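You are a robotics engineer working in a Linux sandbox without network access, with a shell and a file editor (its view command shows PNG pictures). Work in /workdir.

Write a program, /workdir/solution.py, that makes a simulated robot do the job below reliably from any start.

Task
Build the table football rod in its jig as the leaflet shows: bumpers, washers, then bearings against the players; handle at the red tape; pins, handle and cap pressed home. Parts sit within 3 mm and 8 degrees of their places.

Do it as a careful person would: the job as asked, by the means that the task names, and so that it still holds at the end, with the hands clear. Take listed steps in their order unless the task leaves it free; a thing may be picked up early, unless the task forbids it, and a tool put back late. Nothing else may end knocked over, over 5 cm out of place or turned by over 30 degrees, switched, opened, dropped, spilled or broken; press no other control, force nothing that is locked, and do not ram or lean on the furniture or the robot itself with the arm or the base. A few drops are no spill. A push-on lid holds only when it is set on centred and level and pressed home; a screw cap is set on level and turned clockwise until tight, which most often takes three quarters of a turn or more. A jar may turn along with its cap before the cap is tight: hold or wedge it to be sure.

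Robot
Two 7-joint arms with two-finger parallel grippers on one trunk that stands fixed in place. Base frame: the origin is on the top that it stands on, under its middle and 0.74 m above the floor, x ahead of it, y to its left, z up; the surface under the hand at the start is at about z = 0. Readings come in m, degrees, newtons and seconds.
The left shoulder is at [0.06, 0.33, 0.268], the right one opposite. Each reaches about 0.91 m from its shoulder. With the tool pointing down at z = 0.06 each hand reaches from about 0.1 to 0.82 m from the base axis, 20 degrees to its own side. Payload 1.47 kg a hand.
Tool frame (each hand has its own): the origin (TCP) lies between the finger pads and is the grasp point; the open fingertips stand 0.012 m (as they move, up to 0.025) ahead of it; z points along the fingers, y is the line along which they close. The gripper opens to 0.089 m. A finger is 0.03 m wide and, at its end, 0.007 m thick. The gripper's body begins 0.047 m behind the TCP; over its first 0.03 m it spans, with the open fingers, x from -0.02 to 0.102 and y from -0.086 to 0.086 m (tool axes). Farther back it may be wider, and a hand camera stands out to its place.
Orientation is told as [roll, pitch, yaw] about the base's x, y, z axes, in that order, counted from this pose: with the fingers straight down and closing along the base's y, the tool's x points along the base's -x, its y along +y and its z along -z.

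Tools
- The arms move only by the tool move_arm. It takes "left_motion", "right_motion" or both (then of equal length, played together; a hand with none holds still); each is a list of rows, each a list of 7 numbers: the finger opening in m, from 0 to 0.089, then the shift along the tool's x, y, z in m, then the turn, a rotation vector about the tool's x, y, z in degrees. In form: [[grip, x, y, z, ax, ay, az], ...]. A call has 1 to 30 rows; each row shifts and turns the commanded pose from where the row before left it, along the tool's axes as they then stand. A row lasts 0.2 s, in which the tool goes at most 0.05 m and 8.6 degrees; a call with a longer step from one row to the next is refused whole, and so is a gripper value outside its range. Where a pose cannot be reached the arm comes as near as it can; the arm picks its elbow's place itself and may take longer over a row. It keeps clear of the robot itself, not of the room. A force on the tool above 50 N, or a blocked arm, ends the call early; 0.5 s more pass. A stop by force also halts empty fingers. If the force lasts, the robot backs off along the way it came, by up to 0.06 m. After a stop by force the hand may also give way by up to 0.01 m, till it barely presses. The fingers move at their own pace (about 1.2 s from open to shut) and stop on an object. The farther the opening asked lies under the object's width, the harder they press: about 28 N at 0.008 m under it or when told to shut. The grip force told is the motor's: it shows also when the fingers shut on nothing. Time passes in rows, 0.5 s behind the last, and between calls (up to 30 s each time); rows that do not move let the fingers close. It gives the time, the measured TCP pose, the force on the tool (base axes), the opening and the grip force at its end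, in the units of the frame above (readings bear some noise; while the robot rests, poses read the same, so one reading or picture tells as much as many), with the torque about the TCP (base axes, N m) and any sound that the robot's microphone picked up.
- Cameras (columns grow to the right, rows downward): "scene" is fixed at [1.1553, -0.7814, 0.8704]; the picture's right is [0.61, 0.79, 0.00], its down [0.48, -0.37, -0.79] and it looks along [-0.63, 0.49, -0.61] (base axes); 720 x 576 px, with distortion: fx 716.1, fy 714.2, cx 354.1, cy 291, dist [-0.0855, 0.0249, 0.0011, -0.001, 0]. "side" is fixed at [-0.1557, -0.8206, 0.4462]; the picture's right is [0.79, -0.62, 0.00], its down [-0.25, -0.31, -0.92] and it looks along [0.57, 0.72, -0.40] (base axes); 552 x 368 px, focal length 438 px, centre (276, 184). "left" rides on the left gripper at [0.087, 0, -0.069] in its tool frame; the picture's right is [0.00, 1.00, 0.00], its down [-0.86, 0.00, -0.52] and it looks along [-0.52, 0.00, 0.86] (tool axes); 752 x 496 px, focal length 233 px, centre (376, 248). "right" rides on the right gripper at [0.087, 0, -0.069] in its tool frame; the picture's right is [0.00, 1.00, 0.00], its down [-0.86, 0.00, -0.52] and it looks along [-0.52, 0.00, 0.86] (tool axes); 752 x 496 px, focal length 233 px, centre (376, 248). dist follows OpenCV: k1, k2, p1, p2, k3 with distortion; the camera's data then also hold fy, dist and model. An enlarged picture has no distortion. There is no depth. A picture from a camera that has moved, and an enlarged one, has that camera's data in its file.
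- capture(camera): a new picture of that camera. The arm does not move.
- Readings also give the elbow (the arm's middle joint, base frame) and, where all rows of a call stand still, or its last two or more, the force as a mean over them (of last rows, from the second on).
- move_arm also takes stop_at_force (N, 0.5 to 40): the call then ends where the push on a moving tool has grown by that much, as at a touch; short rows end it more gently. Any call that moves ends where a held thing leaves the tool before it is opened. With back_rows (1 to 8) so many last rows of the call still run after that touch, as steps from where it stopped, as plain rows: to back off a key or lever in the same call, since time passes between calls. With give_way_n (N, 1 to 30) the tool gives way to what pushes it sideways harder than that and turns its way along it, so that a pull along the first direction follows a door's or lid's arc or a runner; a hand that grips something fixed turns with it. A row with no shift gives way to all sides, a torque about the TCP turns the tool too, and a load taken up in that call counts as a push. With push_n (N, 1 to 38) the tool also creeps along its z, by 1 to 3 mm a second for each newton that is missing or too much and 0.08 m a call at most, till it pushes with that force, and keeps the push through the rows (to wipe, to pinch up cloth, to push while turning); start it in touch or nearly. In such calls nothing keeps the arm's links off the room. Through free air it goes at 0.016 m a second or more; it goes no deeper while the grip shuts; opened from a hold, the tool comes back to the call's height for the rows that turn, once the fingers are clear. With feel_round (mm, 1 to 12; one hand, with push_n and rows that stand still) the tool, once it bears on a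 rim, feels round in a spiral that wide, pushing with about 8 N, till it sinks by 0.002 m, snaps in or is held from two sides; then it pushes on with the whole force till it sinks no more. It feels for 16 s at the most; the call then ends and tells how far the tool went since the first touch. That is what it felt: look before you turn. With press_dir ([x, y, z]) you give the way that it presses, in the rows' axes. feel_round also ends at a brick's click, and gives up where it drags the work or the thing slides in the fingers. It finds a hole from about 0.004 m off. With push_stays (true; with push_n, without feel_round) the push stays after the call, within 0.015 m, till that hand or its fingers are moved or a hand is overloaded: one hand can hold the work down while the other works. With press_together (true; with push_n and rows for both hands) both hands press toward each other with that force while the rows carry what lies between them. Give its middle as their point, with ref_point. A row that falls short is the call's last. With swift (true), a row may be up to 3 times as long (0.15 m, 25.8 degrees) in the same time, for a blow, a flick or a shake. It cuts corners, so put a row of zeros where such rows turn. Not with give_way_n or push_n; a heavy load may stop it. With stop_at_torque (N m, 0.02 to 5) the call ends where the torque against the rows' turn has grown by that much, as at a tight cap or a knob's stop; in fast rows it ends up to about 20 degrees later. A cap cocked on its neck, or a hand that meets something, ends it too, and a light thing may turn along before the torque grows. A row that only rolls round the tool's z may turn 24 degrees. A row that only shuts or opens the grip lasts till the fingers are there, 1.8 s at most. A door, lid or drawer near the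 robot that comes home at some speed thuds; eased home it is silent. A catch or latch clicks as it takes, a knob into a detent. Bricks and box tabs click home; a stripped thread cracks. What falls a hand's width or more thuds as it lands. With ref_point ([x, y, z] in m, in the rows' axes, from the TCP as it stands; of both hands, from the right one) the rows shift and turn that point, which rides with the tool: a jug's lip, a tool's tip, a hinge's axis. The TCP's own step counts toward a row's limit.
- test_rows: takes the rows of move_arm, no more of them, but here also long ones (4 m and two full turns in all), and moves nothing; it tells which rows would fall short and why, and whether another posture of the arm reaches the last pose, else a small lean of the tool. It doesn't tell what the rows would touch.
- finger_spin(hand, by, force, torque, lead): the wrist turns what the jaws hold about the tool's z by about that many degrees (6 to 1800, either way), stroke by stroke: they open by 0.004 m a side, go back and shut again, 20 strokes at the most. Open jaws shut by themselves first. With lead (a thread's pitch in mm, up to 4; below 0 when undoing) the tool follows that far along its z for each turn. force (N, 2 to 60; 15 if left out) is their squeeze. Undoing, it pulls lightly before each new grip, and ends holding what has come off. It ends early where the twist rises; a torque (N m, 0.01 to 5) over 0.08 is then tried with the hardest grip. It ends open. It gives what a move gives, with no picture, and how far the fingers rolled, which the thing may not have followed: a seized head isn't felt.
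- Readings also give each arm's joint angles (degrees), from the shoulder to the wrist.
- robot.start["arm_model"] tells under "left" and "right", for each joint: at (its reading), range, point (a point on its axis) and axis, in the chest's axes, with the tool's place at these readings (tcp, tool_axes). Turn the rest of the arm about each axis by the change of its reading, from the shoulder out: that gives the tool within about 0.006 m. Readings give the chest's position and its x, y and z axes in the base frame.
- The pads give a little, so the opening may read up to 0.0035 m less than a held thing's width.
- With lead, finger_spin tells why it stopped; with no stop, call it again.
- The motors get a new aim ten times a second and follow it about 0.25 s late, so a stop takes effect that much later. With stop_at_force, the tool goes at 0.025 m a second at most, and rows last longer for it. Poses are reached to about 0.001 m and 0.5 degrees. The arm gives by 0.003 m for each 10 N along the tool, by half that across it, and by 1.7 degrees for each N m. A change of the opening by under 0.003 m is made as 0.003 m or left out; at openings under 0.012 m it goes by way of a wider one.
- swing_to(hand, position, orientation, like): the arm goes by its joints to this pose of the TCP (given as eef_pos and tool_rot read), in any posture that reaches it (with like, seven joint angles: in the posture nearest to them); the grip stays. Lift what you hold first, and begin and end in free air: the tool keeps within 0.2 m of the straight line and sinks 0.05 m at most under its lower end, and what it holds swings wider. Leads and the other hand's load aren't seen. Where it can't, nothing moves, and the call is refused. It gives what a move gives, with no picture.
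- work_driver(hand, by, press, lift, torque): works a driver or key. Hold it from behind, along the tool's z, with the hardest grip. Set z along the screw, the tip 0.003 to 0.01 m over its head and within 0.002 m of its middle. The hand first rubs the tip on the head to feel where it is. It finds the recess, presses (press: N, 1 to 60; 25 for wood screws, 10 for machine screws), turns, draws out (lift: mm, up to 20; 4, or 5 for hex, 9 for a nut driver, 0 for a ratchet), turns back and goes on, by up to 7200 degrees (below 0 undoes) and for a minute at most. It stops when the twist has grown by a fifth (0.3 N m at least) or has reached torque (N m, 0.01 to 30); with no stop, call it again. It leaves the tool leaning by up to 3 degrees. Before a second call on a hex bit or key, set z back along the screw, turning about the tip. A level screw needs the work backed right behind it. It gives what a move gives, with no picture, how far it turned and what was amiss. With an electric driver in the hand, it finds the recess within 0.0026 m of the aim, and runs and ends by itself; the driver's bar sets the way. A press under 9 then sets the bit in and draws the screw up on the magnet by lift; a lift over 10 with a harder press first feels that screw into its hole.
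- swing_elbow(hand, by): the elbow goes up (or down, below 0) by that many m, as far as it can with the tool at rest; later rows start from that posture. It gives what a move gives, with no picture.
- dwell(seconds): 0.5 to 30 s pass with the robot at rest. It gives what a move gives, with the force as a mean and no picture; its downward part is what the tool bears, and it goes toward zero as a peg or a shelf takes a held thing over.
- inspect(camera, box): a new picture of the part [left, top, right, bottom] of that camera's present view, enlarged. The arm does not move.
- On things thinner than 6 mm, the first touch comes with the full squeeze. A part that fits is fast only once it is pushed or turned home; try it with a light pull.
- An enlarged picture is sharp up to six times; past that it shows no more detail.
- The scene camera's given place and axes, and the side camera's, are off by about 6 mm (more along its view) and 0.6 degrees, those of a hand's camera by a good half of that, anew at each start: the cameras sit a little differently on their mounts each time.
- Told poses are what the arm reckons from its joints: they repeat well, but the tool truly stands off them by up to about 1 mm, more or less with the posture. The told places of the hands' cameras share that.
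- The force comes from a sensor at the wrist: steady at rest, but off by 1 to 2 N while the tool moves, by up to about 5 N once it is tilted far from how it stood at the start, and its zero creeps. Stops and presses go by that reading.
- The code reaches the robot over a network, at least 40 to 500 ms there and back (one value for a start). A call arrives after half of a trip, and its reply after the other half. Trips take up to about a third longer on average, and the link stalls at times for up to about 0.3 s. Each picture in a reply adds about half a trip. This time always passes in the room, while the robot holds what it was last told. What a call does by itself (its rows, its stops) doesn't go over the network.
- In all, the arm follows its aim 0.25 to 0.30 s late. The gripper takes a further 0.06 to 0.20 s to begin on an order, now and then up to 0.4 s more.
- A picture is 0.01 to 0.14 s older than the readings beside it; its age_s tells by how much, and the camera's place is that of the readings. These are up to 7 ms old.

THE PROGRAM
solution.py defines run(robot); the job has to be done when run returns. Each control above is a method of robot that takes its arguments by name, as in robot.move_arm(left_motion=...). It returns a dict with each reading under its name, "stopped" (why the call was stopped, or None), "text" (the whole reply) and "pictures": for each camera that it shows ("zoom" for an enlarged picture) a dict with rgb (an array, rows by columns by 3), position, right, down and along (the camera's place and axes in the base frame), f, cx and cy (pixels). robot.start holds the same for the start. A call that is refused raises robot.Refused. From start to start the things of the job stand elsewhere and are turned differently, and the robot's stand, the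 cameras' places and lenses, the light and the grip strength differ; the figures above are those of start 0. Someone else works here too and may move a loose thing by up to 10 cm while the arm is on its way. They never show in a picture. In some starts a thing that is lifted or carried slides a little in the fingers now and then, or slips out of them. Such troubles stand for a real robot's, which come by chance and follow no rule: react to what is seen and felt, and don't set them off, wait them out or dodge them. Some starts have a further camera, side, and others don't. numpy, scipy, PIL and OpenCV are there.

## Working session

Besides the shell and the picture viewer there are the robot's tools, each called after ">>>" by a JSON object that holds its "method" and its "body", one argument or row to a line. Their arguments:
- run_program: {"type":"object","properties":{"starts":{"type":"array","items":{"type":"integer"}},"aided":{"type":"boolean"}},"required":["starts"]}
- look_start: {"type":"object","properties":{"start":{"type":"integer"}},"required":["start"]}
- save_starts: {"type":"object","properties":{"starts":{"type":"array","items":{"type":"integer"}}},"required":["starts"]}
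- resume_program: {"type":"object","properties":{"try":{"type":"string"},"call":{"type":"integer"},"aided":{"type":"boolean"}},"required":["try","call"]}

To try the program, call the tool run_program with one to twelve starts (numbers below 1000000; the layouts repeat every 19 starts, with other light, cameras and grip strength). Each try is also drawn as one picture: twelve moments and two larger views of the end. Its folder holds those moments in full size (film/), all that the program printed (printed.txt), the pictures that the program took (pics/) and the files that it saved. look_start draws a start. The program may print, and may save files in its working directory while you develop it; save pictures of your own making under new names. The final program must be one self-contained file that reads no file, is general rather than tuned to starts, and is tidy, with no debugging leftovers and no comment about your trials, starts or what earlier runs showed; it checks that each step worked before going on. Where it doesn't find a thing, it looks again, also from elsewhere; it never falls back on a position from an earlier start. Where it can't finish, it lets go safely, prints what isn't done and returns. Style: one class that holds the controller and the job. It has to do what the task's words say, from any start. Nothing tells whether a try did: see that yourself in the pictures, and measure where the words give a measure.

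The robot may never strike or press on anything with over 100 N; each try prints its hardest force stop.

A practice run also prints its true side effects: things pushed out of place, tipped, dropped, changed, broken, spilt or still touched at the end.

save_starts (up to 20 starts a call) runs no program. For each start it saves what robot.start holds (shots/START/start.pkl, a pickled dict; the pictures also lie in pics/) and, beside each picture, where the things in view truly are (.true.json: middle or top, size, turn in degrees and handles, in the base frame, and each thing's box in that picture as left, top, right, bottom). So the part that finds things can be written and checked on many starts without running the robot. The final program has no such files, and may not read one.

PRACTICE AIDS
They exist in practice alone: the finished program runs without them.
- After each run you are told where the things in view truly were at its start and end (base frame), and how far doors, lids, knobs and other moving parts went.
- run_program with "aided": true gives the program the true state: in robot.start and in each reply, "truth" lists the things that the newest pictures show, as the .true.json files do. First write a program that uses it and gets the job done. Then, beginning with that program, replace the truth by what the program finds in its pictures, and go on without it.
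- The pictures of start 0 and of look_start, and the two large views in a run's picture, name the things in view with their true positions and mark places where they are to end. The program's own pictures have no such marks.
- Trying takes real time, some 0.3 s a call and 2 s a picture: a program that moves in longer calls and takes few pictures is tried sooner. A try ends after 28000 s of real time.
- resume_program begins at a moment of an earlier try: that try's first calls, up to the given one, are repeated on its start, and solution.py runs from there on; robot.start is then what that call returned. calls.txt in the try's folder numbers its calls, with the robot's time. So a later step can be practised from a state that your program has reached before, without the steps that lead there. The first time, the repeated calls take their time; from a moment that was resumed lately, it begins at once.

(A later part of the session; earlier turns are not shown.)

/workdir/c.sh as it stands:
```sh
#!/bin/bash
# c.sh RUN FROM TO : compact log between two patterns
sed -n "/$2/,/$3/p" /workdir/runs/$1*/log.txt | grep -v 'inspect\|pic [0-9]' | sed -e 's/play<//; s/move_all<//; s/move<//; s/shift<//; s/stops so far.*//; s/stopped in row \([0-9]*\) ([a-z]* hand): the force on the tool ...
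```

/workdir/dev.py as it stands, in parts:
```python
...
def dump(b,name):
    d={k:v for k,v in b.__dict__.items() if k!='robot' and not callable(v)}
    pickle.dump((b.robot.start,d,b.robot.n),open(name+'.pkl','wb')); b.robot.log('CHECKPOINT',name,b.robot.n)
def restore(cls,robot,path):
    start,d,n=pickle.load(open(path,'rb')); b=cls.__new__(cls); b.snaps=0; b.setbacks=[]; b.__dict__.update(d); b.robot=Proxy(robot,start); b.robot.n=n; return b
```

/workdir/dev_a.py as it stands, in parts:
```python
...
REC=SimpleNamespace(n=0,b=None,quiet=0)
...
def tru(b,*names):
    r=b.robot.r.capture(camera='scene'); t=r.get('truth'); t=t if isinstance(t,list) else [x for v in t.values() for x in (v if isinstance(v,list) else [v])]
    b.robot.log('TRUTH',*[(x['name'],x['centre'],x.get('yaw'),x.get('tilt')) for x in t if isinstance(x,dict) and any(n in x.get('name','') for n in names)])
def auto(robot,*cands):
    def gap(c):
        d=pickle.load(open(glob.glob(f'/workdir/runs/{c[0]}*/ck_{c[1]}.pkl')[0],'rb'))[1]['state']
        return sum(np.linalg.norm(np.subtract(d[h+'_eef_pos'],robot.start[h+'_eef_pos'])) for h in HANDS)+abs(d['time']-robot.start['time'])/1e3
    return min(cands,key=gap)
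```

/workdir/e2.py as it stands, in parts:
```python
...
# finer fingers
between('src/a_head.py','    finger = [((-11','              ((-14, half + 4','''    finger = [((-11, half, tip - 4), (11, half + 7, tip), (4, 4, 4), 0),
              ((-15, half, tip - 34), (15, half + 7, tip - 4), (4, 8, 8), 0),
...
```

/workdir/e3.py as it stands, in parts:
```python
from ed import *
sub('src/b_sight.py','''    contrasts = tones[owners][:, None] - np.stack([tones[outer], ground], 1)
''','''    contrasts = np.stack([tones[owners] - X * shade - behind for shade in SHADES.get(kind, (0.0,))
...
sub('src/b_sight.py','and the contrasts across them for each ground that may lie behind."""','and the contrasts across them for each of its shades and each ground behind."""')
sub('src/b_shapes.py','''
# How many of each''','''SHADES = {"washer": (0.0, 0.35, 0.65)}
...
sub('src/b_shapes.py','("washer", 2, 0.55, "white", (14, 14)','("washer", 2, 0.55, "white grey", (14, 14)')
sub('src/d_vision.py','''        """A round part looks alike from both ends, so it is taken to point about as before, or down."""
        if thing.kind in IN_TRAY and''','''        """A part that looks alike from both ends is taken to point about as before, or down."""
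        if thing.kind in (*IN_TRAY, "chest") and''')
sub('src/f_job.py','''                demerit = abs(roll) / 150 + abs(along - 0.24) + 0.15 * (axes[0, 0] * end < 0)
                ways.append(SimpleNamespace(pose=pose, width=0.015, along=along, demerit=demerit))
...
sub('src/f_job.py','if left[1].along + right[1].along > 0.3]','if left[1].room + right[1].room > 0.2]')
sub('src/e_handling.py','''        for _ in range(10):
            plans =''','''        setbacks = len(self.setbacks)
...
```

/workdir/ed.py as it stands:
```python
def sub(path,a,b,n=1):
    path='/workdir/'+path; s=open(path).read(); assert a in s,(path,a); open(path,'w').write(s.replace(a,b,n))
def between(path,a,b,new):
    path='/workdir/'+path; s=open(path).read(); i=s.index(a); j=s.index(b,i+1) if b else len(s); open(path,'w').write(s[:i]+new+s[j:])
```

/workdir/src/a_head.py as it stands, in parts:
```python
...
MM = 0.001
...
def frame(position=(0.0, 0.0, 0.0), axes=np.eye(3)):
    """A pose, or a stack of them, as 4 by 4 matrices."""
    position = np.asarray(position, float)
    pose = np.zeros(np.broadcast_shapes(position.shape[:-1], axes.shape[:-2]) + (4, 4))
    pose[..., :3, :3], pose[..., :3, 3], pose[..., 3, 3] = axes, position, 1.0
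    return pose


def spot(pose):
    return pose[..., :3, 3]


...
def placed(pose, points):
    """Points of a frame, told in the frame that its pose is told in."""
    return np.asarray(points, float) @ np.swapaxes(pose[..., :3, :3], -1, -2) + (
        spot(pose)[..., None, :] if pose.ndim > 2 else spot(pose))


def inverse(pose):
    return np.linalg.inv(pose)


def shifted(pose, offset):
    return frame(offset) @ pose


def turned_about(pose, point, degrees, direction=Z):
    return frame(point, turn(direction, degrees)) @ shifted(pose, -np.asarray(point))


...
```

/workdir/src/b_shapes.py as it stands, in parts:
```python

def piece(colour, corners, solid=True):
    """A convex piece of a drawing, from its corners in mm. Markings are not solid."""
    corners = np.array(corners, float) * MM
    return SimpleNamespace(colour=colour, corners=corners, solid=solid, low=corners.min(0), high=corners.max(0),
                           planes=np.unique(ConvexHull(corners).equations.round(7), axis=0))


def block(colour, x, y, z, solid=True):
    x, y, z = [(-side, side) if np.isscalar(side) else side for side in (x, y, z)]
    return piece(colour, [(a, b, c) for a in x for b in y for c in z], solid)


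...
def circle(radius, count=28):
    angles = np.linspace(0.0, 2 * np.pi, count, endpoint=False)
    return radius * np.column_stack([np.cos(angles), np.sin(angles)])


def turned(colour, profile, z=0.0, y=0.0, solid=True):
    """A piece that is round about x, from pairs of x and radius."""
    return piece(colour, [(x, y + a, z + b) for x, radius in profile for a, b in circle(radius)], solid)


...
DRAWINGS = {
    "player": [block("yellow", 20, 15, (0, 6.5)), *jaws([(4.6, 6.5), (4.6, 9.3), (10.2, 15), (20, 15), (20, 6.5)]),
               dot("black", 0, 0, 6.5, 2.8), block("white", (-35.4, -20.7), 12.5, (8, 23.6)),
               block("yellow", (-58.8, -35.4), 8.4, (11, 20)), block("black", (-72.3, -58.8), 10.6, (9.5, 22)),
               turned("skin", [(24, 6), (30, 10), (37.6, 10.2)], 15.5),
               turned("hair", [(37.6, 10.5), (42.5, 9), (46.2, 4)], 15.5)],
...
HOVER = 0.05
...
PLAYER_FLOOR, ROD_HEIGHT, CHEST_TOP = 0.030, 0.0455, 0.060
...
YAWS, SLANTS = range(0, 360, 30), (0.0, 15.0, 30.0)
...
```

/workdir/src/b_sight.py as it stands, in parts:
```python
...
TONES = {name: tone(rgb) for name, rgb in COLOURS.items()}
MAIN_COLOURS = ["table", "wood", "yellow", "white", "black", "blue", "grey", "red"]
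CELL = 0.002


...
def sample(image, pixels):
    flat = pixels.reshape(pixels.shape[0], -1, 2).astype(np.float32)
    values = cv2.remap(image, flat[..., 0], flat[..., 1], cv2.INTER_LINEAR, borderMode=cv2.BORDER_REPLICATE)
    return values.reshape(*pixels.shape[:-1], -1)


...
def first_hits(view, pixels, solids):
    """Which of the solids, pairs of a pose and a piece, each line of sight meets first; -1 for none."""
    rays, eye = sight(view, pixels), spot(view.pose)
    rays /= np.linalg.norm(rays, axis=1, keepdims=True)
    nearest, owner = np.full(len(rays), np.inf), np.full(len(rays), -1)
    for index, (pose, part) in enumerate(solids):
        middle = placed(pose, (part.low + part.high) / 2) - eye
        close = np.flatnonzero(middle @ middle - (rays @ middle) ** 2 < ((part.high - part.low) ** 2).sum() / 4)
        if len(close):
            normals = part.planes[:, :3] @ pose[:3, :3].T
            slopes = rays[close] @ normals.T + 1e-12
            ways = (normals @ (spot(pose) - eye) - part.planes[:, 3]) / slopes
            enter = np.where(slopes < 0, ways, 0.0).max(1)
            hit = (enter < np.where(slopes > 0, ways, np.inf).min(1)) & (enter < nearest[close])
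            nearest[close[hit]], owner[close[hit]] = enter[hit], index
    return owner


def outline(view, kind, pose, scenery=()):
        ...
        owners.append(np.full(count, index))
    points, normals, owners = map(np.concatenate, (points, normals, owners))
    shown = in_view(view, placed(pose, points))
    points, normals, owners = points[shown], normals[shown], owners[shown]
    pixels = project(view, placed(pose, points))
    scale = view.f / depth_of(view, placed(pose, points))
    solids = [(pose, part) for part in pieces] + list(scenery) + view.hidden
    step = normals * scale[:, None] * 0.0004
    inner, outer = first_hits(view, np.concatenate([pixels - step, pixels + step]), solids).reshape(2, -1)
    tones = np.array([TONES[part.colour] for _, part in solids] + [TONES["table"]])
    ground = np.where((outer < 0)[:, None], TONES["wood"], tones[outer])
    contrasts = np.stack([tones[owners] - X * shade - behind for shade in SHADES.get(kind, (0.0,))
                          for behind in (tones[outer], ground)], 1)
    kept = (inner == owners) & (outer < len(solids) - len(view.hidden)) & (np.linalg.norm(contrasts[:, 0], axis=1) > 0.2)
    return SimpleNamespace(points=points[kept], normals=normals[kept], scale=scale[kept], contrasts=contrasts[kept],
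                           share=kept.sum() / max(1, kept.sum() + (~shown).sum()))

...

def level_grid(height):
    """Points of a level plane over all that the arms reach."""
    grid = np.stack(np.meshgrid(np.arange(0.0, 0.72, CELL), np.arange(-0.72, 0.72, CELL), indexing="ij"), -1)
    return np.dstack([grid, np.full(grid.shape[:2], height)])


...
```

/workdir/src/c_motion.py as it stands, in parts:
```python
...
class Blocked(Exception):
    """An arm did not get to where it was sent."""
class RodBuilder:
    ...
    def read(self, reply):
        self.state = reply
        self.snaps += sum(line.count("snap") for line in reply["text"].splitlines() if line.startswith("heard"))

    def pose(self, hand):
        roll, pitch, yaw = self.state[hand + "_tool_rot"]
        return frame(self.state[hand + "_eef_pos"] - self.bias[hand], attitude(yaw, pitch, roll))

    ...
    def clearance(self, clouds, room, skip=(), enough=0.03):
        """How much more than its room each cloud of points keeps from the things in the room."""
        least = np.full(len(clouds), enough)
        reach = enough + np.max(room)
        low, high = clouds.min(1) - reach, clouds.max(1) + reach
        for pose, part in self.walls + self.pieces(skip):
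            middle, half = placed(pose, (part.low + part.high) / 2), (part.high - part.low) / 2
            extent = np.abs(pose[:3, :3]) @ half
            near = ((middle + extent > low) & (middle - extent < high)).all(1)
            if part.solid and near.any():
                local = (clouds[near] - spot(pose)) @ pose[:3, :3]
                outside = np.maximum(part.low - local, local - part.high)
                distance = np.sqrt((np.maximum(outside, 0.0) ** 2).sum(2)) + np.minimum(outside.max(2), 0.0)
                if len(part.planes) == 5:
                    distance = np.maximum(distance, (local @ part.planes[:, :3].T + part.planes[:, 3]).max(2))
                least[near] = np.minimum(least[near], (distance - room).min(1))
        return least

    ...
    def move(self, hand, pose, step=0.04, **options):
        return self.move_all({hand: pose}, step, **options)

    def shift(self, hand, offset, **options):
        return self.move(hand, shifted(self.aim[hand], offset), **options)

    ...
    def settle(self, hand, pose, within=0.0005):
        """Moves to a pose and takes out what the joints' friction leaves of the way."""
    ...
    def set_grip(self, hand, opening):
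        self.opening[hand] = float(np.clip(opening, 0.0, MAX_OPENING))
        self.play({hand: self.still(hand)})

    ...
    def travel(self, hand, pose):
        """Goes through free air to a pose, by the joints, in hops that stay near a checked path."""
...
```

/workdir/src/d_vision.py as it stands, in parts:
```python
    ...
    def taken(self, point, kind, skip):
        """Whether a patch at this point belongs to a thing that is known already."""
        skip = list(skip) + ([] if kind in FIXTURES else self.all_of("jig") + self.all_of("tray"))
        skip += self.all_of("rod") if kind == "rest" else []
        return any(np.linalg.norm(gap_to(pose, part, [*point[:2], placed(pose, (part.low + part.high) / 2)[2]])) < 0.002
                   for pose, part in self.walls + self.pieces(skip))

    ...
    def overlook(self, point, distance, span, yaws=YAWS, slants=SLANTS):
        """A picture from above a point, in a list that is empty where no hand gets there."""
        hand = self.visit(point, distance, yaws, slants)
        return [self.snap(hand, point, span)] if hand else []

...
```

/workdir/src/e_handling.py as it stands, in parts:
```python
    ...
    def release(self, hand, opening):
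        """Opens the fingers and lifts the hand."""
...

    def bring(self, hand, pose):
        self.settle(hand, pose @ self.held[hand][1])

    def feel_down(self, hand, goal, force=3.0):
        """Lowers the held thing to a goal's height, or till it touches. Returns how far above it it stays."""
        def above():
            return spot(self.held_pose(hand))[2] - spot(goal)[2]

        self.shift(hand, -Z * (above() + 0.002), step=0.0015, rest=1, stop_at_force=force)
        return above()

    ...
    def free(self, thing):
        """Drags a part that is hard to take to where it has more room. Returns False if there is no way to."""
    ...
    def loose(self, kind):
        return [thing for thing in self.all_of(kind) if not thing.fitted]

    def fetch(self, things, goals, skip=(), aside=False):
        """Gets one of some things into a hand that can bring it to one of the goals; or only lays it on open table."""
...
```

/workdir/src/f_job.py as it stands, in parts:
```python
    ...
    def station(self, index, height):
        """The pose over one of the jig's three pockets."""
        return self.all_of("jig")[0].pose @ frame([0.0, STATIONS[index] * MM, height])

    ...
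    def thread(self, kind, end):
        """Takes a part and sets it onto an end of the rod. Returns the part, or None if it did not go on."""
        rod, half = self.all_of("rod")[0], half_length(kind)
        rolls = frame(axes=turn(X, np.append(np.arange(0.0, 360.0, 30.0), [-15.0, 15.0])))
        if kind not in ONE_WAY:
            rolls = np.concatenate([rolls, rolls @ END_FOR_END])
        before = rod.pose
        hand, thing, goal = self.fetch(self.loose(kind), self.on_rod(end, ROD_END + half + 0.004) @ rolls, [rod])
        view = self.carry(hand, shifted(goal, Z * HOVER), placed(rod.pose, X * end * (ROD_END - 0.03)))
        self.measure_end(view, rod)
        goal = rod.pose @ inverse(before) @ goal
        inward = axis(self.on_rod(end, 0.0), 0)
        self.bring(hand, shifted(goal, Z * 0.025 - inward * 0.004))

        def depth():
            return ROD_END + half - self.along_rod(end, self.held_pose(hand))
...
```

```bash
cd /workdir; r=067_start285; grep -h '^  PLAN \(bumper\|washer\|bearing\|cap\|handle\)' runs/$r/log.txt | awk '{printf "%s%s %s %s; ", $2,$3,substr($4,1,1),($5=="direct"?$6:"via")}'; echo; grep -c 'swing<glide' runs/$r/log.txt; grep -c 'glide' runs/$r/log.txt; grep 'swing<glide' runs/$r/log.txt | cut -c1-150 | head; sed -n '/CHECKPOINT ck_bearings/,/CHECKPOINT ck_handle/p' runs/$r/log.txt | grep 'glide\|set_grip<pick' | sed -e 's/play<//; s/move_all<//; s/, /,/g; s/F\[.*w/w/' | cut -c1-120
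```

```text
bumper1 r 0.56; bumper2 r 0.56; bumper1 r via; bumper1 l 1.16; washer1 r 0.66; washer2 r 0.66; washer2 r via; washer2 l 1.16; bearing1 r 1.20; bearing2 r 1.20; bearing1 r 0.74; bearing1 l 1.05; bearing1 l 1.05; bearing1 l 1.05; bearing1 l 1.05; bearing1 l 1.05; bearing1 l 1.05; bearing1 l 1.05; 
36
193
534 719s swing<glide<travel<put_down<fetch  R p[392.9, -74.8, 300.4] r[0.4, -9.8, 101.5] F[-0.5, 0.1, -0.2] w8.4/27 q[29, -14, 3, 121, 11, 70, 107]  
537 723s swing<glide<travel<put_down<fetch  R p[234.7, -2.8, 257.5] r[0.1, -9.8, 113.9] F[-0.4, -0.1, 0.0] w8.4/28 q[53, -25, 4, 137, 11, 62, 118]  
647 862s swing<glide<travel<carry<thread  R p[351.4, -472.7, 117.4] r[0.1, -0.1, 90.2] F[-0.4, -0.1, -0.1] w24.8/4 q[-26, -18, 0, 155, 0, 43, 64]  
749 990s swing<glide<travel<carry<thread  L p[313.7, 384.2, 114.3] r[14.9, 0.1, 89.8] F[-0.4, 0.3, 0.6] w24.8/4 q[-9, -19, -1, 155, -3, 59, -98]  
831 1086s swing<glide<travel<carry<thread  R p[308.7, -517.4, 114.4] r[0.1, 0.0, 89.7] F[-0.7, -0.1, -0.3] w28.8/27 q[-37, -20, 0, 158, 0, 43, 54]  
914 1184s swing<glide<travel<carry<thread  L p[314.6, 376.9, 113.8] r[15.1, 0.0, 89.9] F[-0.6, 0.3, 0.2] w28.8/28 q[-7, -19, -2, 155, -3, 59, -97]  
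990 1275s swing<glide<travel<carry<thread  R p[309.3, -528.6, 111.3] r[0.1, 0.0, 89.8] F[-0.4, 0.4, -0.5] w38.4/27 q[-38, -18, 0, 157, 0, 42, 52]  
1036 1324s swing<glide<travel<carry<thread  R p[416.7, -107.9, 121.1] r[0.4, -11.8, 90.7] F[-0.5, 0.2, -0.7] w38.4/28 q[24, -3, 4, 141, 18, 38, 104]  
1069 1374s swing<glide<travel<carry<thread  L p[329.9, 326.9, 160.5] r[-41.7, 5.9, -122.6] F[-1.0, 0.3, 1.0] w38.4/27 q[-1, -1, 16, 133, -16, 88, 81] 
1071 1377s swing<glide<travel<carry<thread  L p[307.1, 355.3, 143.4] r[-47.3, 35.9, -124.4] F[0.0, -0.6, 0.7] w38.4/28 q[4, 1, 21, 141, -31, 88, 112] 
968 1251s set_grip<pick<fetch<thread  R p[320.1,-313.1,111.5] r[9.9,0.0,90.1] w59.2/0   
985 1268s set_grip<pick<fetch<thread  R p[404.9,-366.9,41.6] r[0.1,0.1,89.8] w38.4/27   
988 1272s move<glide<travel  R p[367.4,-457.5,121.1] r[0.0,0.0,89.7] w38.4/27   
989 1274s move<glide<travel  R p[308.3,-529.2,110.8] r[0.0,0.0,89.7] w38.4/27   
990 1275s swing<glide<travel<carry<thread  R p[309.3,-528.6,111.3] r[0.1,0.0,89.8] w38.4/27 q[-38,-18,0,157,0,42,52]  
1008 1294s set_grip<pick<fetch<thread  R p[308.2,-494.2,112.0] r[0.0,0.0,89.8] w59.2/0   
1030 1315s set_grip<pick<fetch<thread  R p[472.8,-370.7,41.2] r[0.1,-15.1,90.0] w38.4/27   
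1033 1319s move<glide<travel  R p[473.7,-281.2,101.1] r[0.8,-13.3,90.2] w38.4/27   
1034 1321s move<glide<travel  R p[455.6,-191.8,110.8] r[0.9,-12.1,90.5] w38.4/28   
1035 1323s move<glide<travel  R p[416.4,-108.0,121.0] r[0.4,-11.8,90.7] w38.4/28   
1036 1324s swing<glide<travel<carry<thread  R p[416.7,-107.9,121.1] r[0.4,-11.8,90.7] w38.4/28 q[24,-3,4,141,18,38,104] 
1037 1326s move<glide<travel  R p[454.8,19.4,140.3] r[0.4,-12.1,91.2] w38.4/28   
1038 1328s move<glide<travel  R p[450.0,155.3,144.3] r[-0.1,-12.8,91.2] w38.4/28   
1039 1330s move<glide<travel  R p[399.6,281.2,132.8] r[0.0,-13.7,90.7] w38.4/27   
1040 1332s move<glide<travel  R p[359.6,325.9,123.7] r[-0.2,-14.2,90.8] w the measured one 
1054 1353s set_grip<pick<fetch<thread  L p[432.5,334.8,118.5] r[-0.1,12.0,30.0] w59.2/0   
1064 1368s set_grip<pick<fetch<thread  L p[374.9,303.3,28.5] r[0.0,-20.0,-141.2] w38.4/27   
1067 1371s move<glide<travel  L p[374.4,303.7,119.1] r[0.0,-20.0,-141.2] w38.4/27   
1068 1373s move<glide<travel  L p[330.3,327.1,160.7] r[-41.7,5.9,-122.5] w38.4/28   
1069 1374s swing<glide<travel<carry<thread  L p[329.9,326.9,160.5] r[-41.7,5.9,-122.6] w38.4/27 q[-1,-1,16,133,-16,88,81
1070 1376s move<glide<travel  L p[307.0,355.2,143.3] r[-47.3,36.0,-124.4] w38.4/27   
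1071 1377s swing<glide<travel<carry<thread  L p[307.1,355.3,143.4] r[-47.3,35.9,-124.4] w38.4/28 q[4,1,21,141,-31,88,112
1072 1378s move<glide<travel  L p[310.1,373.7,141.1] r[-37.6,65.2,-125.2] w38.4/28   
1073 1380s swing<glide<travel<carry<thread  L p[310.2,373.6,141.1] r[-37.9,65.1,-125.4] w38.4/27 q[31,3,4,150,-46,89,143
1074 1381s move<glide<travel  L p[310.4,373.4,100.8] r[-37.8,65.1,-125.3] w38.4/27   
1127 1441s move<glide<travel  L p[309.0,383.4,151.2] r[-33.5,63.2,-119.6] w38.4/28   
1128 1442s move<glide<travel  L p[288.5,269.7,146.3] r[-31.7,38.9,-119.3] w38.4/27   
1129 1445s move<glide<travel  L p[245.7,135.8,160.2] r[-28.1,13.2,-126.3] w38.4/27   
1130 1447s move<glide<travel  L p[182.2,53.5,129.5] r[-16.0,-7.5,-133.9] w38.4/27   
1131 1448s move<glide<travel  L p[143.1,3.8,119.2] r[-0.1,-19.5,-141.0] w38.4/28   
1132 1449s move<glide<travel  L p[143.2,4.0,78.9] r[-0.1,-19.4,-141.0] w38.4/27   
1141 1460s set_grip<pick<fetch<thread  L p[142.5,4.2,79.4] r[-0.1,-19.4,-141.1] w58.4/0   
1153 1473s set_grip<pick<fetch<thread  L p[141.6,4.4,28.4] r[0.2,-19.9,-140.7] w38.4/27   
1156 1477s move<glide<travel  L p[141.9,5.5,119.9] r[0.1,-19.9,-140.7] w38.4/27   
1157 1478s move<glide<travel  L p[176.9,50.5,129.2] r[-16.6,-7.9,-133.7] w38.4/27   
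1158 1480s move<glide<travel  L p[240.0,129.0,161.1] r[-29.2,12.8,-126.2] w38.4/28   
1159 1482s move<glide<travel  L p[283.2,261.9,136.3] r[-34.2,40.7,-121.9] w38.4/27   
1160 1484s move<glide<travel  L p[309.7,373.6,141.5] r[-37.9,65.2,-125.1] w38.4/27   
1161 1486s move<glide<travel  L p[309.6,373.7,101.0] r[-38.0,65.2,-125.2] w38.4/27   
1251 1574s move<glide<travel  L p[309.2,385.7,148.6] r[-34.0,62.8,-121.2] w38.4/27   
1252 1576s move<glide<travel  L p[287.9,270.5,144.7] r[-31.4,38.4,-120.1] w38.4/27   
1253 1578s move<glide<travel  L p[245.4,134.3,160.0] r[-27.7,12.8,-126.1] w38.4/27   
1254 1580s move<glide<travel  L p[181.3,53.0,128.8] r[-15.7,-7.4,-134.0] w38.4/27   
1255 1582s move<glide<travel  L p[143.5,3.9,119.0] r[0.2,-19.2,-140.7] w38.4/27   
1256 1583s move<glide<travel  L p[143.7,4.3,78.3] r[0.0,-19.2,-140.6] w38.4/28   
1265 1594s set_grip<pick<fetch<thread  L p[143.6,5.6,79.1] r[0.0,-19.2,-140.6] w59.2/0   
1275 1604s set_grip<pick<fetch<thread  L p[144.6,5.3,28.3] r[-0.2,-19.8,-140.0] w38.4/27   
1278 1608s move<glide<travel  L p[143.9,4.9,119.1] r[-0.2,-19.8,-140.0] w38.4/27   
1279 1610s move<glide<travel  L p[199.1,34.9,122.8] r[3.1,-23.0,-155.3] w38.4/27   
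1280 1611s move<glide<travel  L p[246.1,75.0,131.1] r[11.6,-25.9,-172.5] w38.4/27   
1281 1612s swing<glide<travel<carry<thread  L p[246.1,74.8,130.7] r[11.5,-25.9,-172.4] w38.4/27 q[37,-14,0,150,32,58,28]
1282 1614s move<glide<travel  L p[283.8,121.5,143.4] r[24.3,-24.9,169.8] w38.4/27   
1283 1615s move<glide<travel  L p[310.6,173.7,160.0] r[38.0,-17.0,154.0] w38.4/28   
1284 1616s swing<glide<travel<carry<thread  L p[310.5,174.0,160.4] r[37.9,-17.1,154.1] w38.4/27 q[13,-9,-4,143,31,77,-27
1285 1619s move<glide<travel  L p[327.3,230.9,151.5] r[47.9,-2.7,144.0] w38.4/27   
1286 1620s move<glide<travel  L p[332.7,290.3,145.7] r[53.3,17.4,138.9] w38.4/27   
1287 1622s swing<glide<travel<carry<thread  L p[333.3,290.6,146.0] r[53.3,17.3,138.8] w38.4/27 q[-17,3,-4,138,33,88,-86]
1288 1623s move<glide<travel  L p[326.8,348.3,142.6] r[53.2,40.8,136.4] w38.4/27   
1289 1625s move<glide<travel  L p[310.4,402.3,141.0] r[38.2,65.4,125.7] w38.4/27   
1290 1626s move<glide<travel  L p[310.1,401.8,100.7] r[37.9,65.2,125.2] w38.4/27   
1373 1722s move<glide<travel  L p[309.0,405.3,141.6] r[38.9,65.2,126.2] w38.4/27   
1374 1724s move<glide<travel  L p[326.7,350.0,142.5] r[53.0,40.6,136.6] w38.0/27   
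1375 1725s move<glide<travel  L p[334.1,292.6,145.8] r[53.6,17.5,138.7] w38.0/26   
1376 1726s move<glide<travel  L p[328.5,232.9,150.7] r[48.0,-2.5,143.6] w38.0/27   
1377 1728s move<glide<travel  L p[311.3,174.5,158.6] r[38.2,-17.3,153.6] w38.0/27   
1378 1729s swing<glide<travel<put_down<put_aside  L p[311.4,174.6,159.8] r[38.2,-17.2,153.6] w38.0/27 q[8,-9,1,142,32,78
1379 1730s move<glide<travel  L p[284.1,121.5,143.2] r[24.3,-25.3,169.5] w38.0/27   
1380 1732s move<glide<travel  L p[246.1,74.2,129.1] r[11.3,-25.7,-172.7] w38.0/27   
1381 1733s swing<glide<travel<put_down<put_aside  L p[246.2,74.0,129.5] r[11.3,-25.8,-172.8] w38.0/27 q[34,-14,4,150,32,
1382 1734s move<glide<travel  L p[199.0,34.6,120.5] r[3.3,-22.5,-155.6] w38.0/27   
1383 1736s move<glide<travel  L p[143.0,3.4,117.4] r[0.1,-19.8,-140.3] w38.0/27   
1384 1737s swing<glide<travel<put_down<put_aside  L p[144.1,4.1,117.3] r[0.1,-19.8,-140.4] w38.0/27 q[65,-18,2,158,32,39
1385 1738s move<glide<travel  L p[144.0,3.3,77.2] r[0.1,-19.9,-140.4] w38.0/27   
1394 1749s set_grip<pick<fetch<thread  L p[143.9,3.3,79.0] r[0.1,-19.8,-140.4] w58.4/0   
1405 1762s set_grip<pick<fetch<thread  L p[144.3,3.6,28.4] r[0.1,-19.8,-140.4] w38.4/27   
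1408 1766s move<glide<travel  L p[143.5,4.1,120.0] r[0.1,-19.8,-140.4] w38.4/27   
1409 1767s move<glide<travel  L p[199.5,34.2,123.0] r[3.4,-22.6,-155.8] w38.4/27   
1410 1768s move<glide<travel  L p[246.8,74.2,131.2] r[11.3,-25.8,-172.3] w38.4/27   
1411 1769s swing<glide<travel<carry<thread  L p[246.2,73.9,130.8] r[11.5,-25.3,-172.4] w38.4/28 q[38,-14,0,150,31,58,28]
1412 1771s move<glide<travel  L p[284.6,121.2,143.3] r[24.2,-24.7,169.7] w38.4/27   
1413 1772s move<glide<travel  L p[311.8,173.3,160.2] r[37.6,-16.8,154.1] w38.4/27   
1414 1773s swing<glide<travel<carry<thread  L p[311.4,173.4,159.8] r[37.6,-16.9,154.1] w38.4/27 q[9,-9,0,142,32,77,-28] 
1415 1775s move<glide<travel  L p[328.5,231.8,151.6] r[47.7,-2.4,143.8] w38.4/27   
1416 1776s move<glide<travel  L p[333.7,290.7,145.8] r[53.2,17.5,138.7] w38.0/27   
1417 1777s swing<glide<travel<carry<thread  L p[333.6,290.8,145.9] r[53.2,17.5,138.7] w38.0/27 q[-20,3,0,138,33,87,-87] 
1418 1779s move<glide<travel  L p[327.1,347.8,142.2] r[53.2,41.0,136.4] w38.0/27   
1419 1780s move<glide<travel  L p[309.9,402.3,140.6] r[38.3,65.4,125.8] w38.0/27   
1420 1781s move<glide<travel  L p[310.1,402.6,100.4] r[38.4,65.3,125.8] w38.0/27   
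1481 1854s move<glide<travel  L p[309.5,404.2,142.4] r[41.1,66.6,128.8] w38.0/27   
1482 1855s move<glide<travel  L p[324.7,348.7,143.3] r[55.1,41.2,137.8] w38.0/27   
1483 1856s move<glide<travel  L p[330.2,291.9,146.1] r[54.7,16.9,138.8] w38.0/27   
1484 1858s move<glide<travel  L p[324.0,234.3,151.0] r[48.5,-3.9,143.1] w38.0/27   
1485 1859s move<glide<travel  L p[306.7,176.8,158.8] r[37.4,-18.7,153.4] w38.0/27   
1486 1860s swing<glide<travel<put_down<put_aside  L p[307.1,177.6,160.0] r[37.5,-18.7,153.4] w38.0/27 q[8,-9,1,142,31,78
1487 1862s move<glide<travel  L p[280.8,124.7,141.2] r[22.3,-25.9,169.9] w38.0/27   
1488 1863s move<glide<travel  L p[245.0,77.4,127.7] r[9.0,-25.5,-171.6] w38.0/27   
1489 1864s swing<glide<travel<put_down<put_aside  L p[245.9,77.9,127.9] r[9.1,-25.5,-171.6] w38.0/27 q[37,-13,1,150,30,5
1490 1865s move<glide<travel  L p[199.3,35.5,119.5] r[2.3,-21.2,-155.5] w38.0/27   
1491 1867s move<glide<travel  L p[143.3,3.7,116.7] r[0.0,-17.9,-140.5] w38.0/27   
1492 1868s swing<glide<travel<put_down<put_aside  L p[143.7,3.2,116.7] r[0.0,-18.0,-140.5] w38.0/27 q[68,-18,0,157,28,38
1493 1869s move<glide<travel  L p[143.7,3.7,75.8] r[0.0,-18.0,-140.5] w38.0/27   
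1502 1880s set_grip<pick<fetch<thread  L p[143.3,4.0,79.2] r[0.0,-18.0,-140.5] w59.2/0   
1514 1894s set_grip<pick<fetch<thread  L p[142.8,4.1,28.2] r[0.2,-19.9,-132.8] w39.2/27   
1517 1897s move<glide<travel  L p[142.8,5.1,117.5] r[-0.1,-20.1,-132.6] w39.2/28   
1518 1898s move<glide<travel  L p[173.3,46.1,128.5] r[-15.6,-7.4,-128.3] w39.2/27   
1519 1900s move<glide<travel  L p[235.0,125.2,160.4] r[-27.4,13.8,-122.8] w39.2/28   
1520 1902s move<glide<travel  L p[280.9,259.9,135.2] r[-32.2,41.1,-119.3] w39.2/27   
1521 1904s move<glide<travel  L p[310.2,374.3,140.8] r[-38.0,65.4,-125.6] w39.2/27   
1522 1906s move<glide<travel  L p[310.1,374.5,101.1] r[-38.0,65.4,-125.5] w39.2/27   
1634 2010s move<glide<travel  L p[313.1,386.0,149.8] r[-33.8,62.7,-120.6] w39.2/27   
1635 2012s move<glide<travel  L p[288.6,268.3,145.3] r[-29.2,38.6,-117.4] w39.2/28   
1636 2014s move<glide<travel  L p[240.3,129.3,160.4] r[-25.9,13.2,-122.8] w39.2/27   
1637 2016s move<glide<travel  L p[177.9,48.3,128.7] r[-14.7,-7.1,-128.3] w39.2/28   
1638 2018s move<glide<travel  L p[143.6,4.1,118.7] r[-0.2,-19.5,-132.6] w39.2/27   
1639 2019s move<glide<travel  L p[143.4,3.7,78.9] r[-0.3,-19.5,-132.5] w39.2/27   
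1648 2030s set_grip<pick<fetch<thread  L p[143.4,3.3,79.0] r[-0.5,-19.7,-132.4] w59.2/0   
1663 2046s set_grip<pick<fetch<thread  L p[143.4,3.2,28.0] r[0.2,-20.1,-132.6] w39.2/28   
1666 2049s move<glide<travel  L p[143.0,4.6,118.3] r[0.2,-20.1,-132.6] w39.2/27   
1667 2051s move<glide<travel  L p[199.0,34.0,122.0] r[2.9,-21.9,-148.6] w39.2/28   
1668 2052s move<glide<travel  L p[246.6,73.1,130.5] r[9.7,-25.0,-166.1] w39.2/27   
1669 2053s swing<glide<travel<carry<thread  L p[246.4,72.3,130.0] r[9.9,-24.9,-166.1] w39.2/28 q[38,-15,1,152,32,56,34] 
1670 2055s move<glide<travel  L p[284.1,119.9,142.9] r[22.1,-25.0,175.2] w39.2/28   
1671 2056s move<glide<travel  L p[311.7,173.3,159.9] r[35.4,-18.3,158.0] w39.2/27   
1672 2057s swing<glide<travel<carry<thread  L p[311.7,173.0,160.9] r[35.4,-18.3,158.0] w39.2/27 q[13,-11,-4,143,31,75,-2
1673 2059s move<glide<travel  L p[328.4,231.9,151.4] r[46.5,-4.3,146.0] w39.2/27   
1674 2060s move<glide<travel  L p[333.1,290.2,145.5] r[52.6,15.8,139.7] w39.2/27   
1675 2061s swing<glide<travel<carry<thread  L p[332.9,290.7,145.0] r[52.6,15.7,139.9] w39.2/28 q[-18,2,-2,138,33,86,-84]
1676 2063s move<glide<travel  L p[326.5,347.7,141.7] r[52.8,40.0,136.8] w39.2/28   
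1677 2064s move<glide<travel  L p[310.0,401.8,140.2] r[37.6,65.3,124.9] w39.2/27   
1678 2065s move<glide<travel  L p[310.2,401.3,100.4] r[37.7,65.2,125.1] w39.2/27   
1766 2166s move<glide<travel  L p[309.6,404.7,141.1] r[37.7,65.2,125.0] w39.2/27   
1767 2167s move<glide<travel  L p[327.3,349.0,142.3] r[52.5,40.3,136.3] w39.2/27   
1768 2168s move<glide<travel  L p[334.4,290.2,145.0] r[53.1,16.6,139.7] w39.2/27   
1769 2170s move<glide<travel  L p[329.1,229.6,150.3] r[47.2,-3.3,145.9] w39.2/27   
1770 2171s move<glide<travel  L p[311.1,169.9,158.0] r[36.7,-17.9,157.2] w39.2/27   
1771 2172s swing<glide<travel<put_down<put_aside  L p[311.4,171.1,159.7] r[36.8,-17.9,157.2] w39.2/28 q[8,-10,1,143,33,7
1772 2174s move<glide<travel  L p[282.7,118.2,142.7] r[22.6,-25.4,174.3] w39.2/27   
1773 2175s move<glide<travel  L p[245.3,72.4,128.7] r[10.3,-25.2,-166.8] w39.2/27   
1774 2176s swing<glide<travel<put_down<put_aside  L p[245.8,72.2,129.2] r[10.3,-25.3,-166.9] w39.2/27 q[37,-15,1,152,32,
1775 2178s move<glide<travel  L p[198.4,33.8,120.9] r[2.9,-22.3,-149.1] w39.2/27   
1776 2179s move<glide<travel  L p[143.4,4.1,118.3] r[0.0,-19.9,-132.8] w39.2/27   
1777 2180s swing<glide<travel<put_down<put_aside  L p[143.3,4.2,118.0] r[0.0,-19.9,-132.9] w39.2/27 q[67,-20,1,160,32,36
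1778 2182s move<glide<travel  L p[143.4,4.0,78.2] r[0.0,-19.9,-132.8] w39.2/27   
1787 2193s set_grip<pick<fetch<thread  L p[143.1,3.2,78.6] r[0.0,-19.9,-132.8] w58.8/0   
1802 2208s set_grip<pick<fetch<thread  L p[143.8,3.1,28.1] r[0.1,-19.9,-132.9] w38.8/28   
1805 2212s move<glide<travel  L p[143.2,4.8,118.7] r[0.1,-19.9,-132.8] w38.8/27   
1806 2213s move<glide<travel  L p[198.0,33.6,121.3] r[2.8,-21.9,-149.1] w38.8/27   
1807 2215s move<glide<travel  L p[245.7,71.9,129.7] r[9.8,-25.3,-166.4] w38.8/27   
1808 2216s swing<glide<travel<carry<thread  L p[245.4,72.4,129.0] r[9.9,-25.3,-166.4] w38.8/27 q[38,-15,1,152,32,56,33] 
1809 2217s move<glide<travel  L p[283.6,118.6,142.3] r[22.2,-25.5,174.7] w38.8/27   
1810 2219s move<glide<travel  L p[311.5,171.1,159.6] r[36.0,-18.4,157.8] w38.8/27   
1811 2220s swing<glide<travel<carry<thread  L p[311.1,170.9,160.1] r[36.0,-18.2,157.7] w38.8/28 q[10,-10,0,144,32,76,-23
1812 2222s move<glide<travel  L p[329.0,230.2,151.2] r[46.7,-4.1,146.1] w38.8/28   
1813 2223s move<glide<travel  L p[333.2,290.0,145.4] r[53.1,16.0,140.1] w38.8/28   
1814 2224s swing<glide<travel<carry<thread  L p[333.3,289.7,145.4] r[53.0,15.9,140.0] w38.8/27 q[-3,2,-17,138,33,87,-85]
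1815 2225s move<glide<travel  L p[327.7,347.2,142.7] r[53.3,40.0,137.1] w38.8/27   
1816 2227s swing<glide<travel<carry<thread  L p[327.5,347.4,142.2] r[53.0,40.3,136.9] w38.8/27 q[-33,9,-1,135,34,92,-115
1817 2228s move<glide<travel  L p[310.4,401.9,141.2] r[37.9,65.1,125.5] w38.8/27   
1818 2229s move<glide<travel  L p[310.7,402.0,101.3] r[37.8,65.0,125.4] w38.8/27   
1909 2332s move<glide<travel  L p[309.6,405.7,142.1] r[38.5,65.5,125.8] w38.8/27   
1910 2333s move<glide<travel  L p[327.7,349.5,142.8] r[52.9,40.3,136.7] w38.8/27   
1911 2335s move<glide<travel  L p[333.9,291.7,145.7] r[53.2,16.0,139.9] w38.8/27   
1912 2336s move<glide<travel  L p[329.2,232.2,150.5] r[47.1,-4.2,145.8] w38.8/27   
1913 2338s move<glide<travel  L p[311.3,173.3,158.7] r[36.0,-18.4,157.3] w38.8/27   
1914 2339s swing<glide<travel<put_down<put_aside  L p[312.0,172.9,160.4] r[36.1,-18.4,157.2] w38.8/27 q[8,-10,1,143,32,7
1915 2340s move<glide<travel  L p[283.5,120.3,142.1] r[22.0,-25.3,174.6] w38.8/27   
1916 2342s move<glide<travel  L p[246.5,73.0,129.7] r[9.6,-24.9,-166.5] w38.8/27   
1917 2343s swing<glide<travel<put_down<put_aside  L p[246.6,72.8,129.6] r[9.7,-25.0,-166.6] w38.8/27 q[37,-15,1,151,32,5
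1918 2344s move<glide<travel  L p[199.1,34.1,120.7] r[2.9,-21.8,-149.1] w38.8/28   
1919 2346s move<glide<travel  L p[143.1,4.2,117.6] r[0.2,-19.5,-132.8] w38.8/27   
1920 2347s swing<glide<travel<put_down<put_aside  L p[143.2,4.4,118.0] r[0.1,-19.5,-132.8] w38.8/27 q[68,-20,1,160,32,36
1921 2348s move<glide<travel  L p[142.9,4.9,77.2] r[0.2,-19.5,-132.9] w38.8/27   
```

```bash
cd /workdir && W=125 ./c.sh 067 '^1074 ' '^1127 ' | sed 's/ r\[[^]]*\]//' | awk 'NR<22 || NR>50'; sed -n '/^1074 /,/^1127 /p' runs/067*/log.txt | grep 'pic '
```

```text
1074 glide<travel  L p[310.4,373.4,100.8] F[0.9,-1.8,0.8] w38.4/27   
1075 travel<carry<thread<fit_pair  L p[310.3,373.5,101.0] F[0.6,-1.6,1.0] w38.4/27   
   fit bearing v[97] m0.65 [308.9,388.1,95.4] h90.0 d [0.2,-0.1,0.5] [0,-0.7,0]
   fit bearing v[97] m0.66 [308.9,388.2,95.3] h90.2 d [0.1,-0.1,0.6] [0,-1.1,0]
  INHAND bearing ok [ 0.2 -0.1  0.5] 0.7
   fit gleam v[97] m0.42 [308.7,-70.3,45.5] h90.0 d [0,0,0] [0,0,0]
1077 settle<bring  L p[310.8,377.3,76.6] F[0.8,-1.6,5.4] w38.4/27   
1078 settle  L p[311.1,377.3,76.3] F[0.4,-0.7,6.0] w38.4/27   
1079 settle  L p[310.4,377.2,76.1] F[1.2,0.2,6.5] w38.4/27   
1080 settle<bring  L p[310.1,375.5,52.3] F[1.6,3.6,8.6] w38.4/28   
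1081 settle  L p[310.2,375.2,52.1] F[0.7,5.4,10.5] w38.4/28   
1082 settle  L p[310.2,374.8,51.9] F[1.5,6.6,10.8] w38.4/28   
1083 settle  L p[310.4,374.6,51.4] F[1.6,7.8,13.4] w38.4/27   
1084 settle  L p[310.9,374.1,51.7] F[0.7,8.0,15.7] w38.4/28   
1085 settle  L p[310.2,373.5,51.5] F[1.4,8.1,15.5] w38.4/27   
1086 settle  L p[310.3,373.5,51.1] F[1.9,8.0,14.5] w38.4/28   
1087 thread <6.0N> L p[311.8,367.2,53.1] F[0.6,-0.7,8.7] w38.4/27  STOP r10
1088 thread  L p[312.1,370.8,53.0] F[1.0,-4.4,8.1] w38.4/27   
1089 settle<bring  L p[313.1,371.8,55.4] F[0.6,-3.4,8.0] w38.4/28   
1090 thread <6.0N> L p[313.2,370.6,56.4] F[0.6,-1.1,7.9] w38.4/27  STOP r7
1091 thread  L p[313.3,371.3,55.5] F[0.8,-4.7,8.1] w38.4/28   
1121 thread  L p[312.6,371.3,53.6] F[0.8,-4.5,8.4] w38.4/27   
1122 settle<bring  L p[312.1,371.4,58.1] F[1.2,-3.4,7.9] w38.4/27   
1123 thread <6.0N> L p[311.7,371.3,59.1] F[0.7,-0.2,8.3] w38.4/27  STOP r6
1124 thread  L p[312.0,371.3,58.6] F[1.5,-3.5,8.1] w38.4/27   
1125 thread  L p[312.4,376.9,58.1] F[1.6,-5.0,7.8] w38.4/27   
1126 thread  L p[310.0,381.3,107.4] F[0.9,-1.5,0.6] w38.4/27   
1127 glide<travel  L p[309.0,383.4,151.2] F[0.8,-1.8,0.4] w38.4/28   
   pic 97
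```

```bash
cd /workdir && python3 - <<'EOF'
from ed import *
# round pieces in the clearance
sub('src/c_motion.py','''                if len(part.planes) == 5:
''','''                if part.radius:
                    distance = np.maximum(distance, np.linalg.norm((local - part.middle)[..., 1:], axis=2) - part.radius)
                elif len(part.planes) == 5:
''')
sub('src/c_motion.py','''            middle, half = placed(pose, (part.low + part.high) / 2), (part.high - part.low) / 2
            extent = np.abs(pose[:3, :3]) @ half
            near = ((middle + extent > low) & (middle - extent < high)).all(1)
''','''            middle, half = placed(pose, part.middle), np.abs(pose[:3, :3]) @ (part.high - part.middle)
            near = ((middle + half > low) & (middle - half < high)).all(1)
''')
between('src/a_head.py','def piece(','def block(','''def piece(colour, corners, solid=True, radius=0.0):
    """A convex piece of a drawing, from its corners in mm. Markings are not solid."""
    corners = np.array(corners, float) * MM
    low, high = corners.min(0), corners.max(0)
    return SimpleNamespace(colour=colour, corners=corners, solid=solid, radius=radius * MM, low=low, high=high,
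                           middle=(low + high) / 2, planes=np.unique(ConvexHull(corners).equations.round(7), axis=0))


''') if 'def piece(' in open('src/a_head.py').read() else between('src/b_shapes.py','def piece(','def block(','''def piece(colour, corners, solid=True, radius=0.0):
    """A convex piece of a drawing, from its corners in mm. Markings are not solid."""
    corners = np.array(corners, float) * MM
    low, high = corners.min(0), corners.max(0)
    return SimpleNamespace(colour=colour, corners=corners, solid=solid, radius=radius * MM, low=low, high=high,
                           middle=(low + high) / 2, planes=np.unique(ConvexHull(corners).equations.round(7), axis=0))


''')
sub('src/b_shapes.py','''    return piece(colour, [(x, y + a, z + b) for x, radius in profile for a, b in circle(radius)], solid)''','''    corners = [(x, a, z + b) for x, radius in profile for a, b in circle(radius)]
    return piece(colour, corners, solid, max(radius for _, radius in profile))''')
sub('src/b_shapes.py','def turned(colour, profile, z=0.0, y=0.0, solid=True):','def turned(colour, profile, z=0.0, solid=True):')
sub('src/b_sight.py','placed(pose, (part.low + part.high) / 2) - eye','placed(pose, part.middle) - eye')
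sub('src/d_vision.py','placed(pose, (part.low + part.high) / 2)[2]','placed(pose, part.middle)[2]')
sub('src/f_job.py','''ROD_END + half + 0.004) @ rolls, [rod])''','''ROD_END + half + 0.004) @ rolls)''')
between('src/e_handling.py','    def bring(','    def feel_down','''    def bring(self, hand, pose):
        """Moves the held thing to a pose nearby, on a way that should be free."""
        tool = pose @ self.held[hand][1]
        if not self.move(hand, tool, step=0.005, stop_at_force=5.0):
            self.setbacks.append((hand, tool, 0.3))
            self.shift(hand, Z * HOVER)
            raise Blocked("something is in the way of a part")
        self.settle(hand, tool)

''')
# hunt
sub('src/b_sight.py','''    """Which of the solids, pairs of a pose and a piece, each line of sight meets first; -1 for none."""''','''    """Which of the solids, pairs of a pose and a piece, each line of sight meets first (-1 for none), and how far off."""''')
sub('src/b_sight.py','''    return owner
''','''    return owner, nearest
''')
sub('src/b_sight.py','''solids).reshape(2, -1)''','''solids)[0].reshape(2, -1)''')
sub('src/b_sight.py','''def level_grid(height):''','''def skin(kind, count, chance):
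    """Points strewn evenly over a thing's bare surface, with their normals and the numbers of their pieces."""
    pieces = DRAWINGS[kind]
    hulls = [ConvexHull(part.corners) for part in pieces]
    faces = np.concatenate([hull.points[hull.simplices] for hull in hulls])
    normals = np.concatenate([hull.equations[:, :3] for hull in hulls])
    owners = np.repeat(np.arange(len(hulls)), [len(hull.simplices) for hull in hulls])
    areas = np.cumsum(np.linalg.norm(np.cross(faces[:, 1] - faces[:, 0], faces[:, 2] - faces[:, 0]), axis=1))
    chosen = np.searchsorted(areas, (np.arange(count) + 0.5) * areas[-1] / count)
    points = (chance.dirichlet(np.ones(3), count)[..., None] * faces[chosen]).sum(1) + normals[chosen] * 5e-5
    bare = np.all([(points @ part.planes[:, :3].T + part.planes[:, 3]).max(1) > 0 for part in pieces], 0)
    return points[bare], normals[chosen][bare], owners[chosen][bare]


def surprises(view, kind, scenery):
    """On a coarse grid of pixels: how much better each piece of a thing explains the picture than what is known
    to be there, and how far off that is."""
    pixels = np.stack(np.meshgrid(*[np.arange(0.0, size, STRIDE) for size in view.size]), -1)
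    solids = list(scenery) + view.hidden
    owner, distance = first_hits(view, pixels.reshape(-1, 2), solids)
    known = np.array([TONES[part.colour] for _, part in solids] + [TONES["table"]])[owner].reshape(*pixels.shape[:2], 3)
    seen = sample(view.tones, pixels)
    seen -= np.median(seen - known, (0, 1))

    def alike(tones):
        return np.exp(-0.5 * (((seen - tones) / [0.4, 0.2, 0.35]) ** 2).sum(2))

    gains = np.stack([alike(TONES[part.colour]) for part in DRAWINGS[kind]], -1) - alike(known)[..., None]
    return np.pad(gains, ((1, 1), (1, 1), (0, 0))), np.pad(distance.reshape(pixels.shape[:2]), 1)


def cover(views, maps, surface, poses):
    """How well a thing at each of some poses explains the surprises in some views, from -1 to 1."""
    points, normals, owners = surface
    total = np.zeros(len(poses))
    for view, (gains, distance) in zip(views, maps):
        local = placed(np.float32(inverse(view.pose) @ poses), points)
        ranges = np.linalg.norm(local, axis=2)
        cells = (view.centre + view.f * local[..., :2] / np.maximum(local[..., 2:], 0.01)) / STRIDE + 1.5
        column, row = np.moveaxis(np.clip(cells, 0, np.array(distance.shape[::-1]) - 1).astype(int), -1, 0)
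        facing = np.maximum(np.einsum("ni,nij->nj", spot(view.pose) - spot(poses), poses[:, :3, :3]) @ normals.T, 0.0)
        total += (gains[row, column, owners] * facing / ranges * (ranges < distance[row, column] + 0.002)).mean(1)
    return 4.0 * total / len(views)


def hunt(views, kind, place, reach, scenery):
    """Poses of a thing that may lie any way up near a place, each with its cover; the best first."""
    chance, (middle, radius) = np.random.default_rng(0), extent(kind)
    maps = [surprises(view, kind, scenery) for view in views]
    centres = place * [1, 1, 0] + chance.uniform([-reach, -reach, 0.0], [reach, reach, 0.08], (12000, 3))
    poses = frame(centres, Rotation.from_quat(chance.normal(size=(len(centres), 4))).as_matrix()) @ frame(-middle)

    def scores(surface, trials):
        sunk = np.maximum(-placed(trials, surface[0][::3])[..., 2].min(1), 0.0)
        return cover(views, maps, surface, trials) - sunk / 0.02

    for count, points, step in ((1500, 120, 0.008), (500, 200, 0.005), (200, 400, 0.003), (60, 900, 0.0015)):
        surface = skin(kind, points, chance)
        marks = scores(surface, poses)
        poses, marks = poses[np.argsort(-marks)[:count]], -np.sort(-marks)[:count]
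        for _ in range(30):
            steps = chance.normal(size=(count, 6)) * step * (chance.random((count, 6)) < 0.5)
            spins = Rotation.from_rotvec(steps[:, 3:] / [DRAWINGS[kind][0].high[1], radius / 2, radius / 2]).as_matrix()
            trials = poses @ frame(middle + steps[:, :3], spins) @ frame(-middle)
            tried = scores(surface, trials)
            poses[tried > marks], marks = trials[tried > marks], np.maximum(tried, marks)
    return [(poses[index], marks[index]) for index in np.argsort(-marks)]


def level_grid(height):''')
sub('src/b_sight.py','''CELL = 0.002
''','''CELL, STRIDE = 0.002, 3
''')
EOF
cat > dev_t.py <<'EOF'
def run(robot):
    c=auto(robot,('057_start282','player_1'),('057_start282','chest_1'),('057_start271','player_1'),('057_start271','chest_1'))
    b=restore(Dev,robot,glob.glob(f'/workdir/runs/{c[0]}/ck_{c[1]}.pkl')[0]); REC.b=b; L=b.robot.log; kind=c[1][:-2]
    rng=np.random.default_rng(int(time.time()))
    for i in range(3):
        goals,skip=(b.station(i,PLAYER_FLOOR)[None],()) if kind=='player' else b.goals('chest',i)
        hand,thing,goal=b.fetch(b.loose(kind),goals,skip)
        p=shifted(goal,Z*HOVER+np.append(rng.uniform(-1,1,2)*[.035,.05],0)); p=turned_about(p,spot(p),rng.uniform(-30,30))
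        b.travel(hand,p@b.held[hand][1]); b.set_grip(hand,.05); b.release(hand,0.05); thing.fitted=True
        last=spot(thing.pose)*[1,1,0]+Z*.02; views=[]
        for yaws,sl in ((YAWS,0.),((60,90,120),35.),((180,210,240),35.),((300,330,0),35.)): views+=b.overlook(last,.2,.2,yaws,(sl,))
        L('SET',thing.name,last.tolist(),[v.n for v in views]); tru(b,kind); dump(b,'ck_drop%d'%i)
        thing.pose=frame([0,0,-1.0])
EOF
./build.sh dev.py dev_a.py dev_t.py
```

```text
(no output)
```

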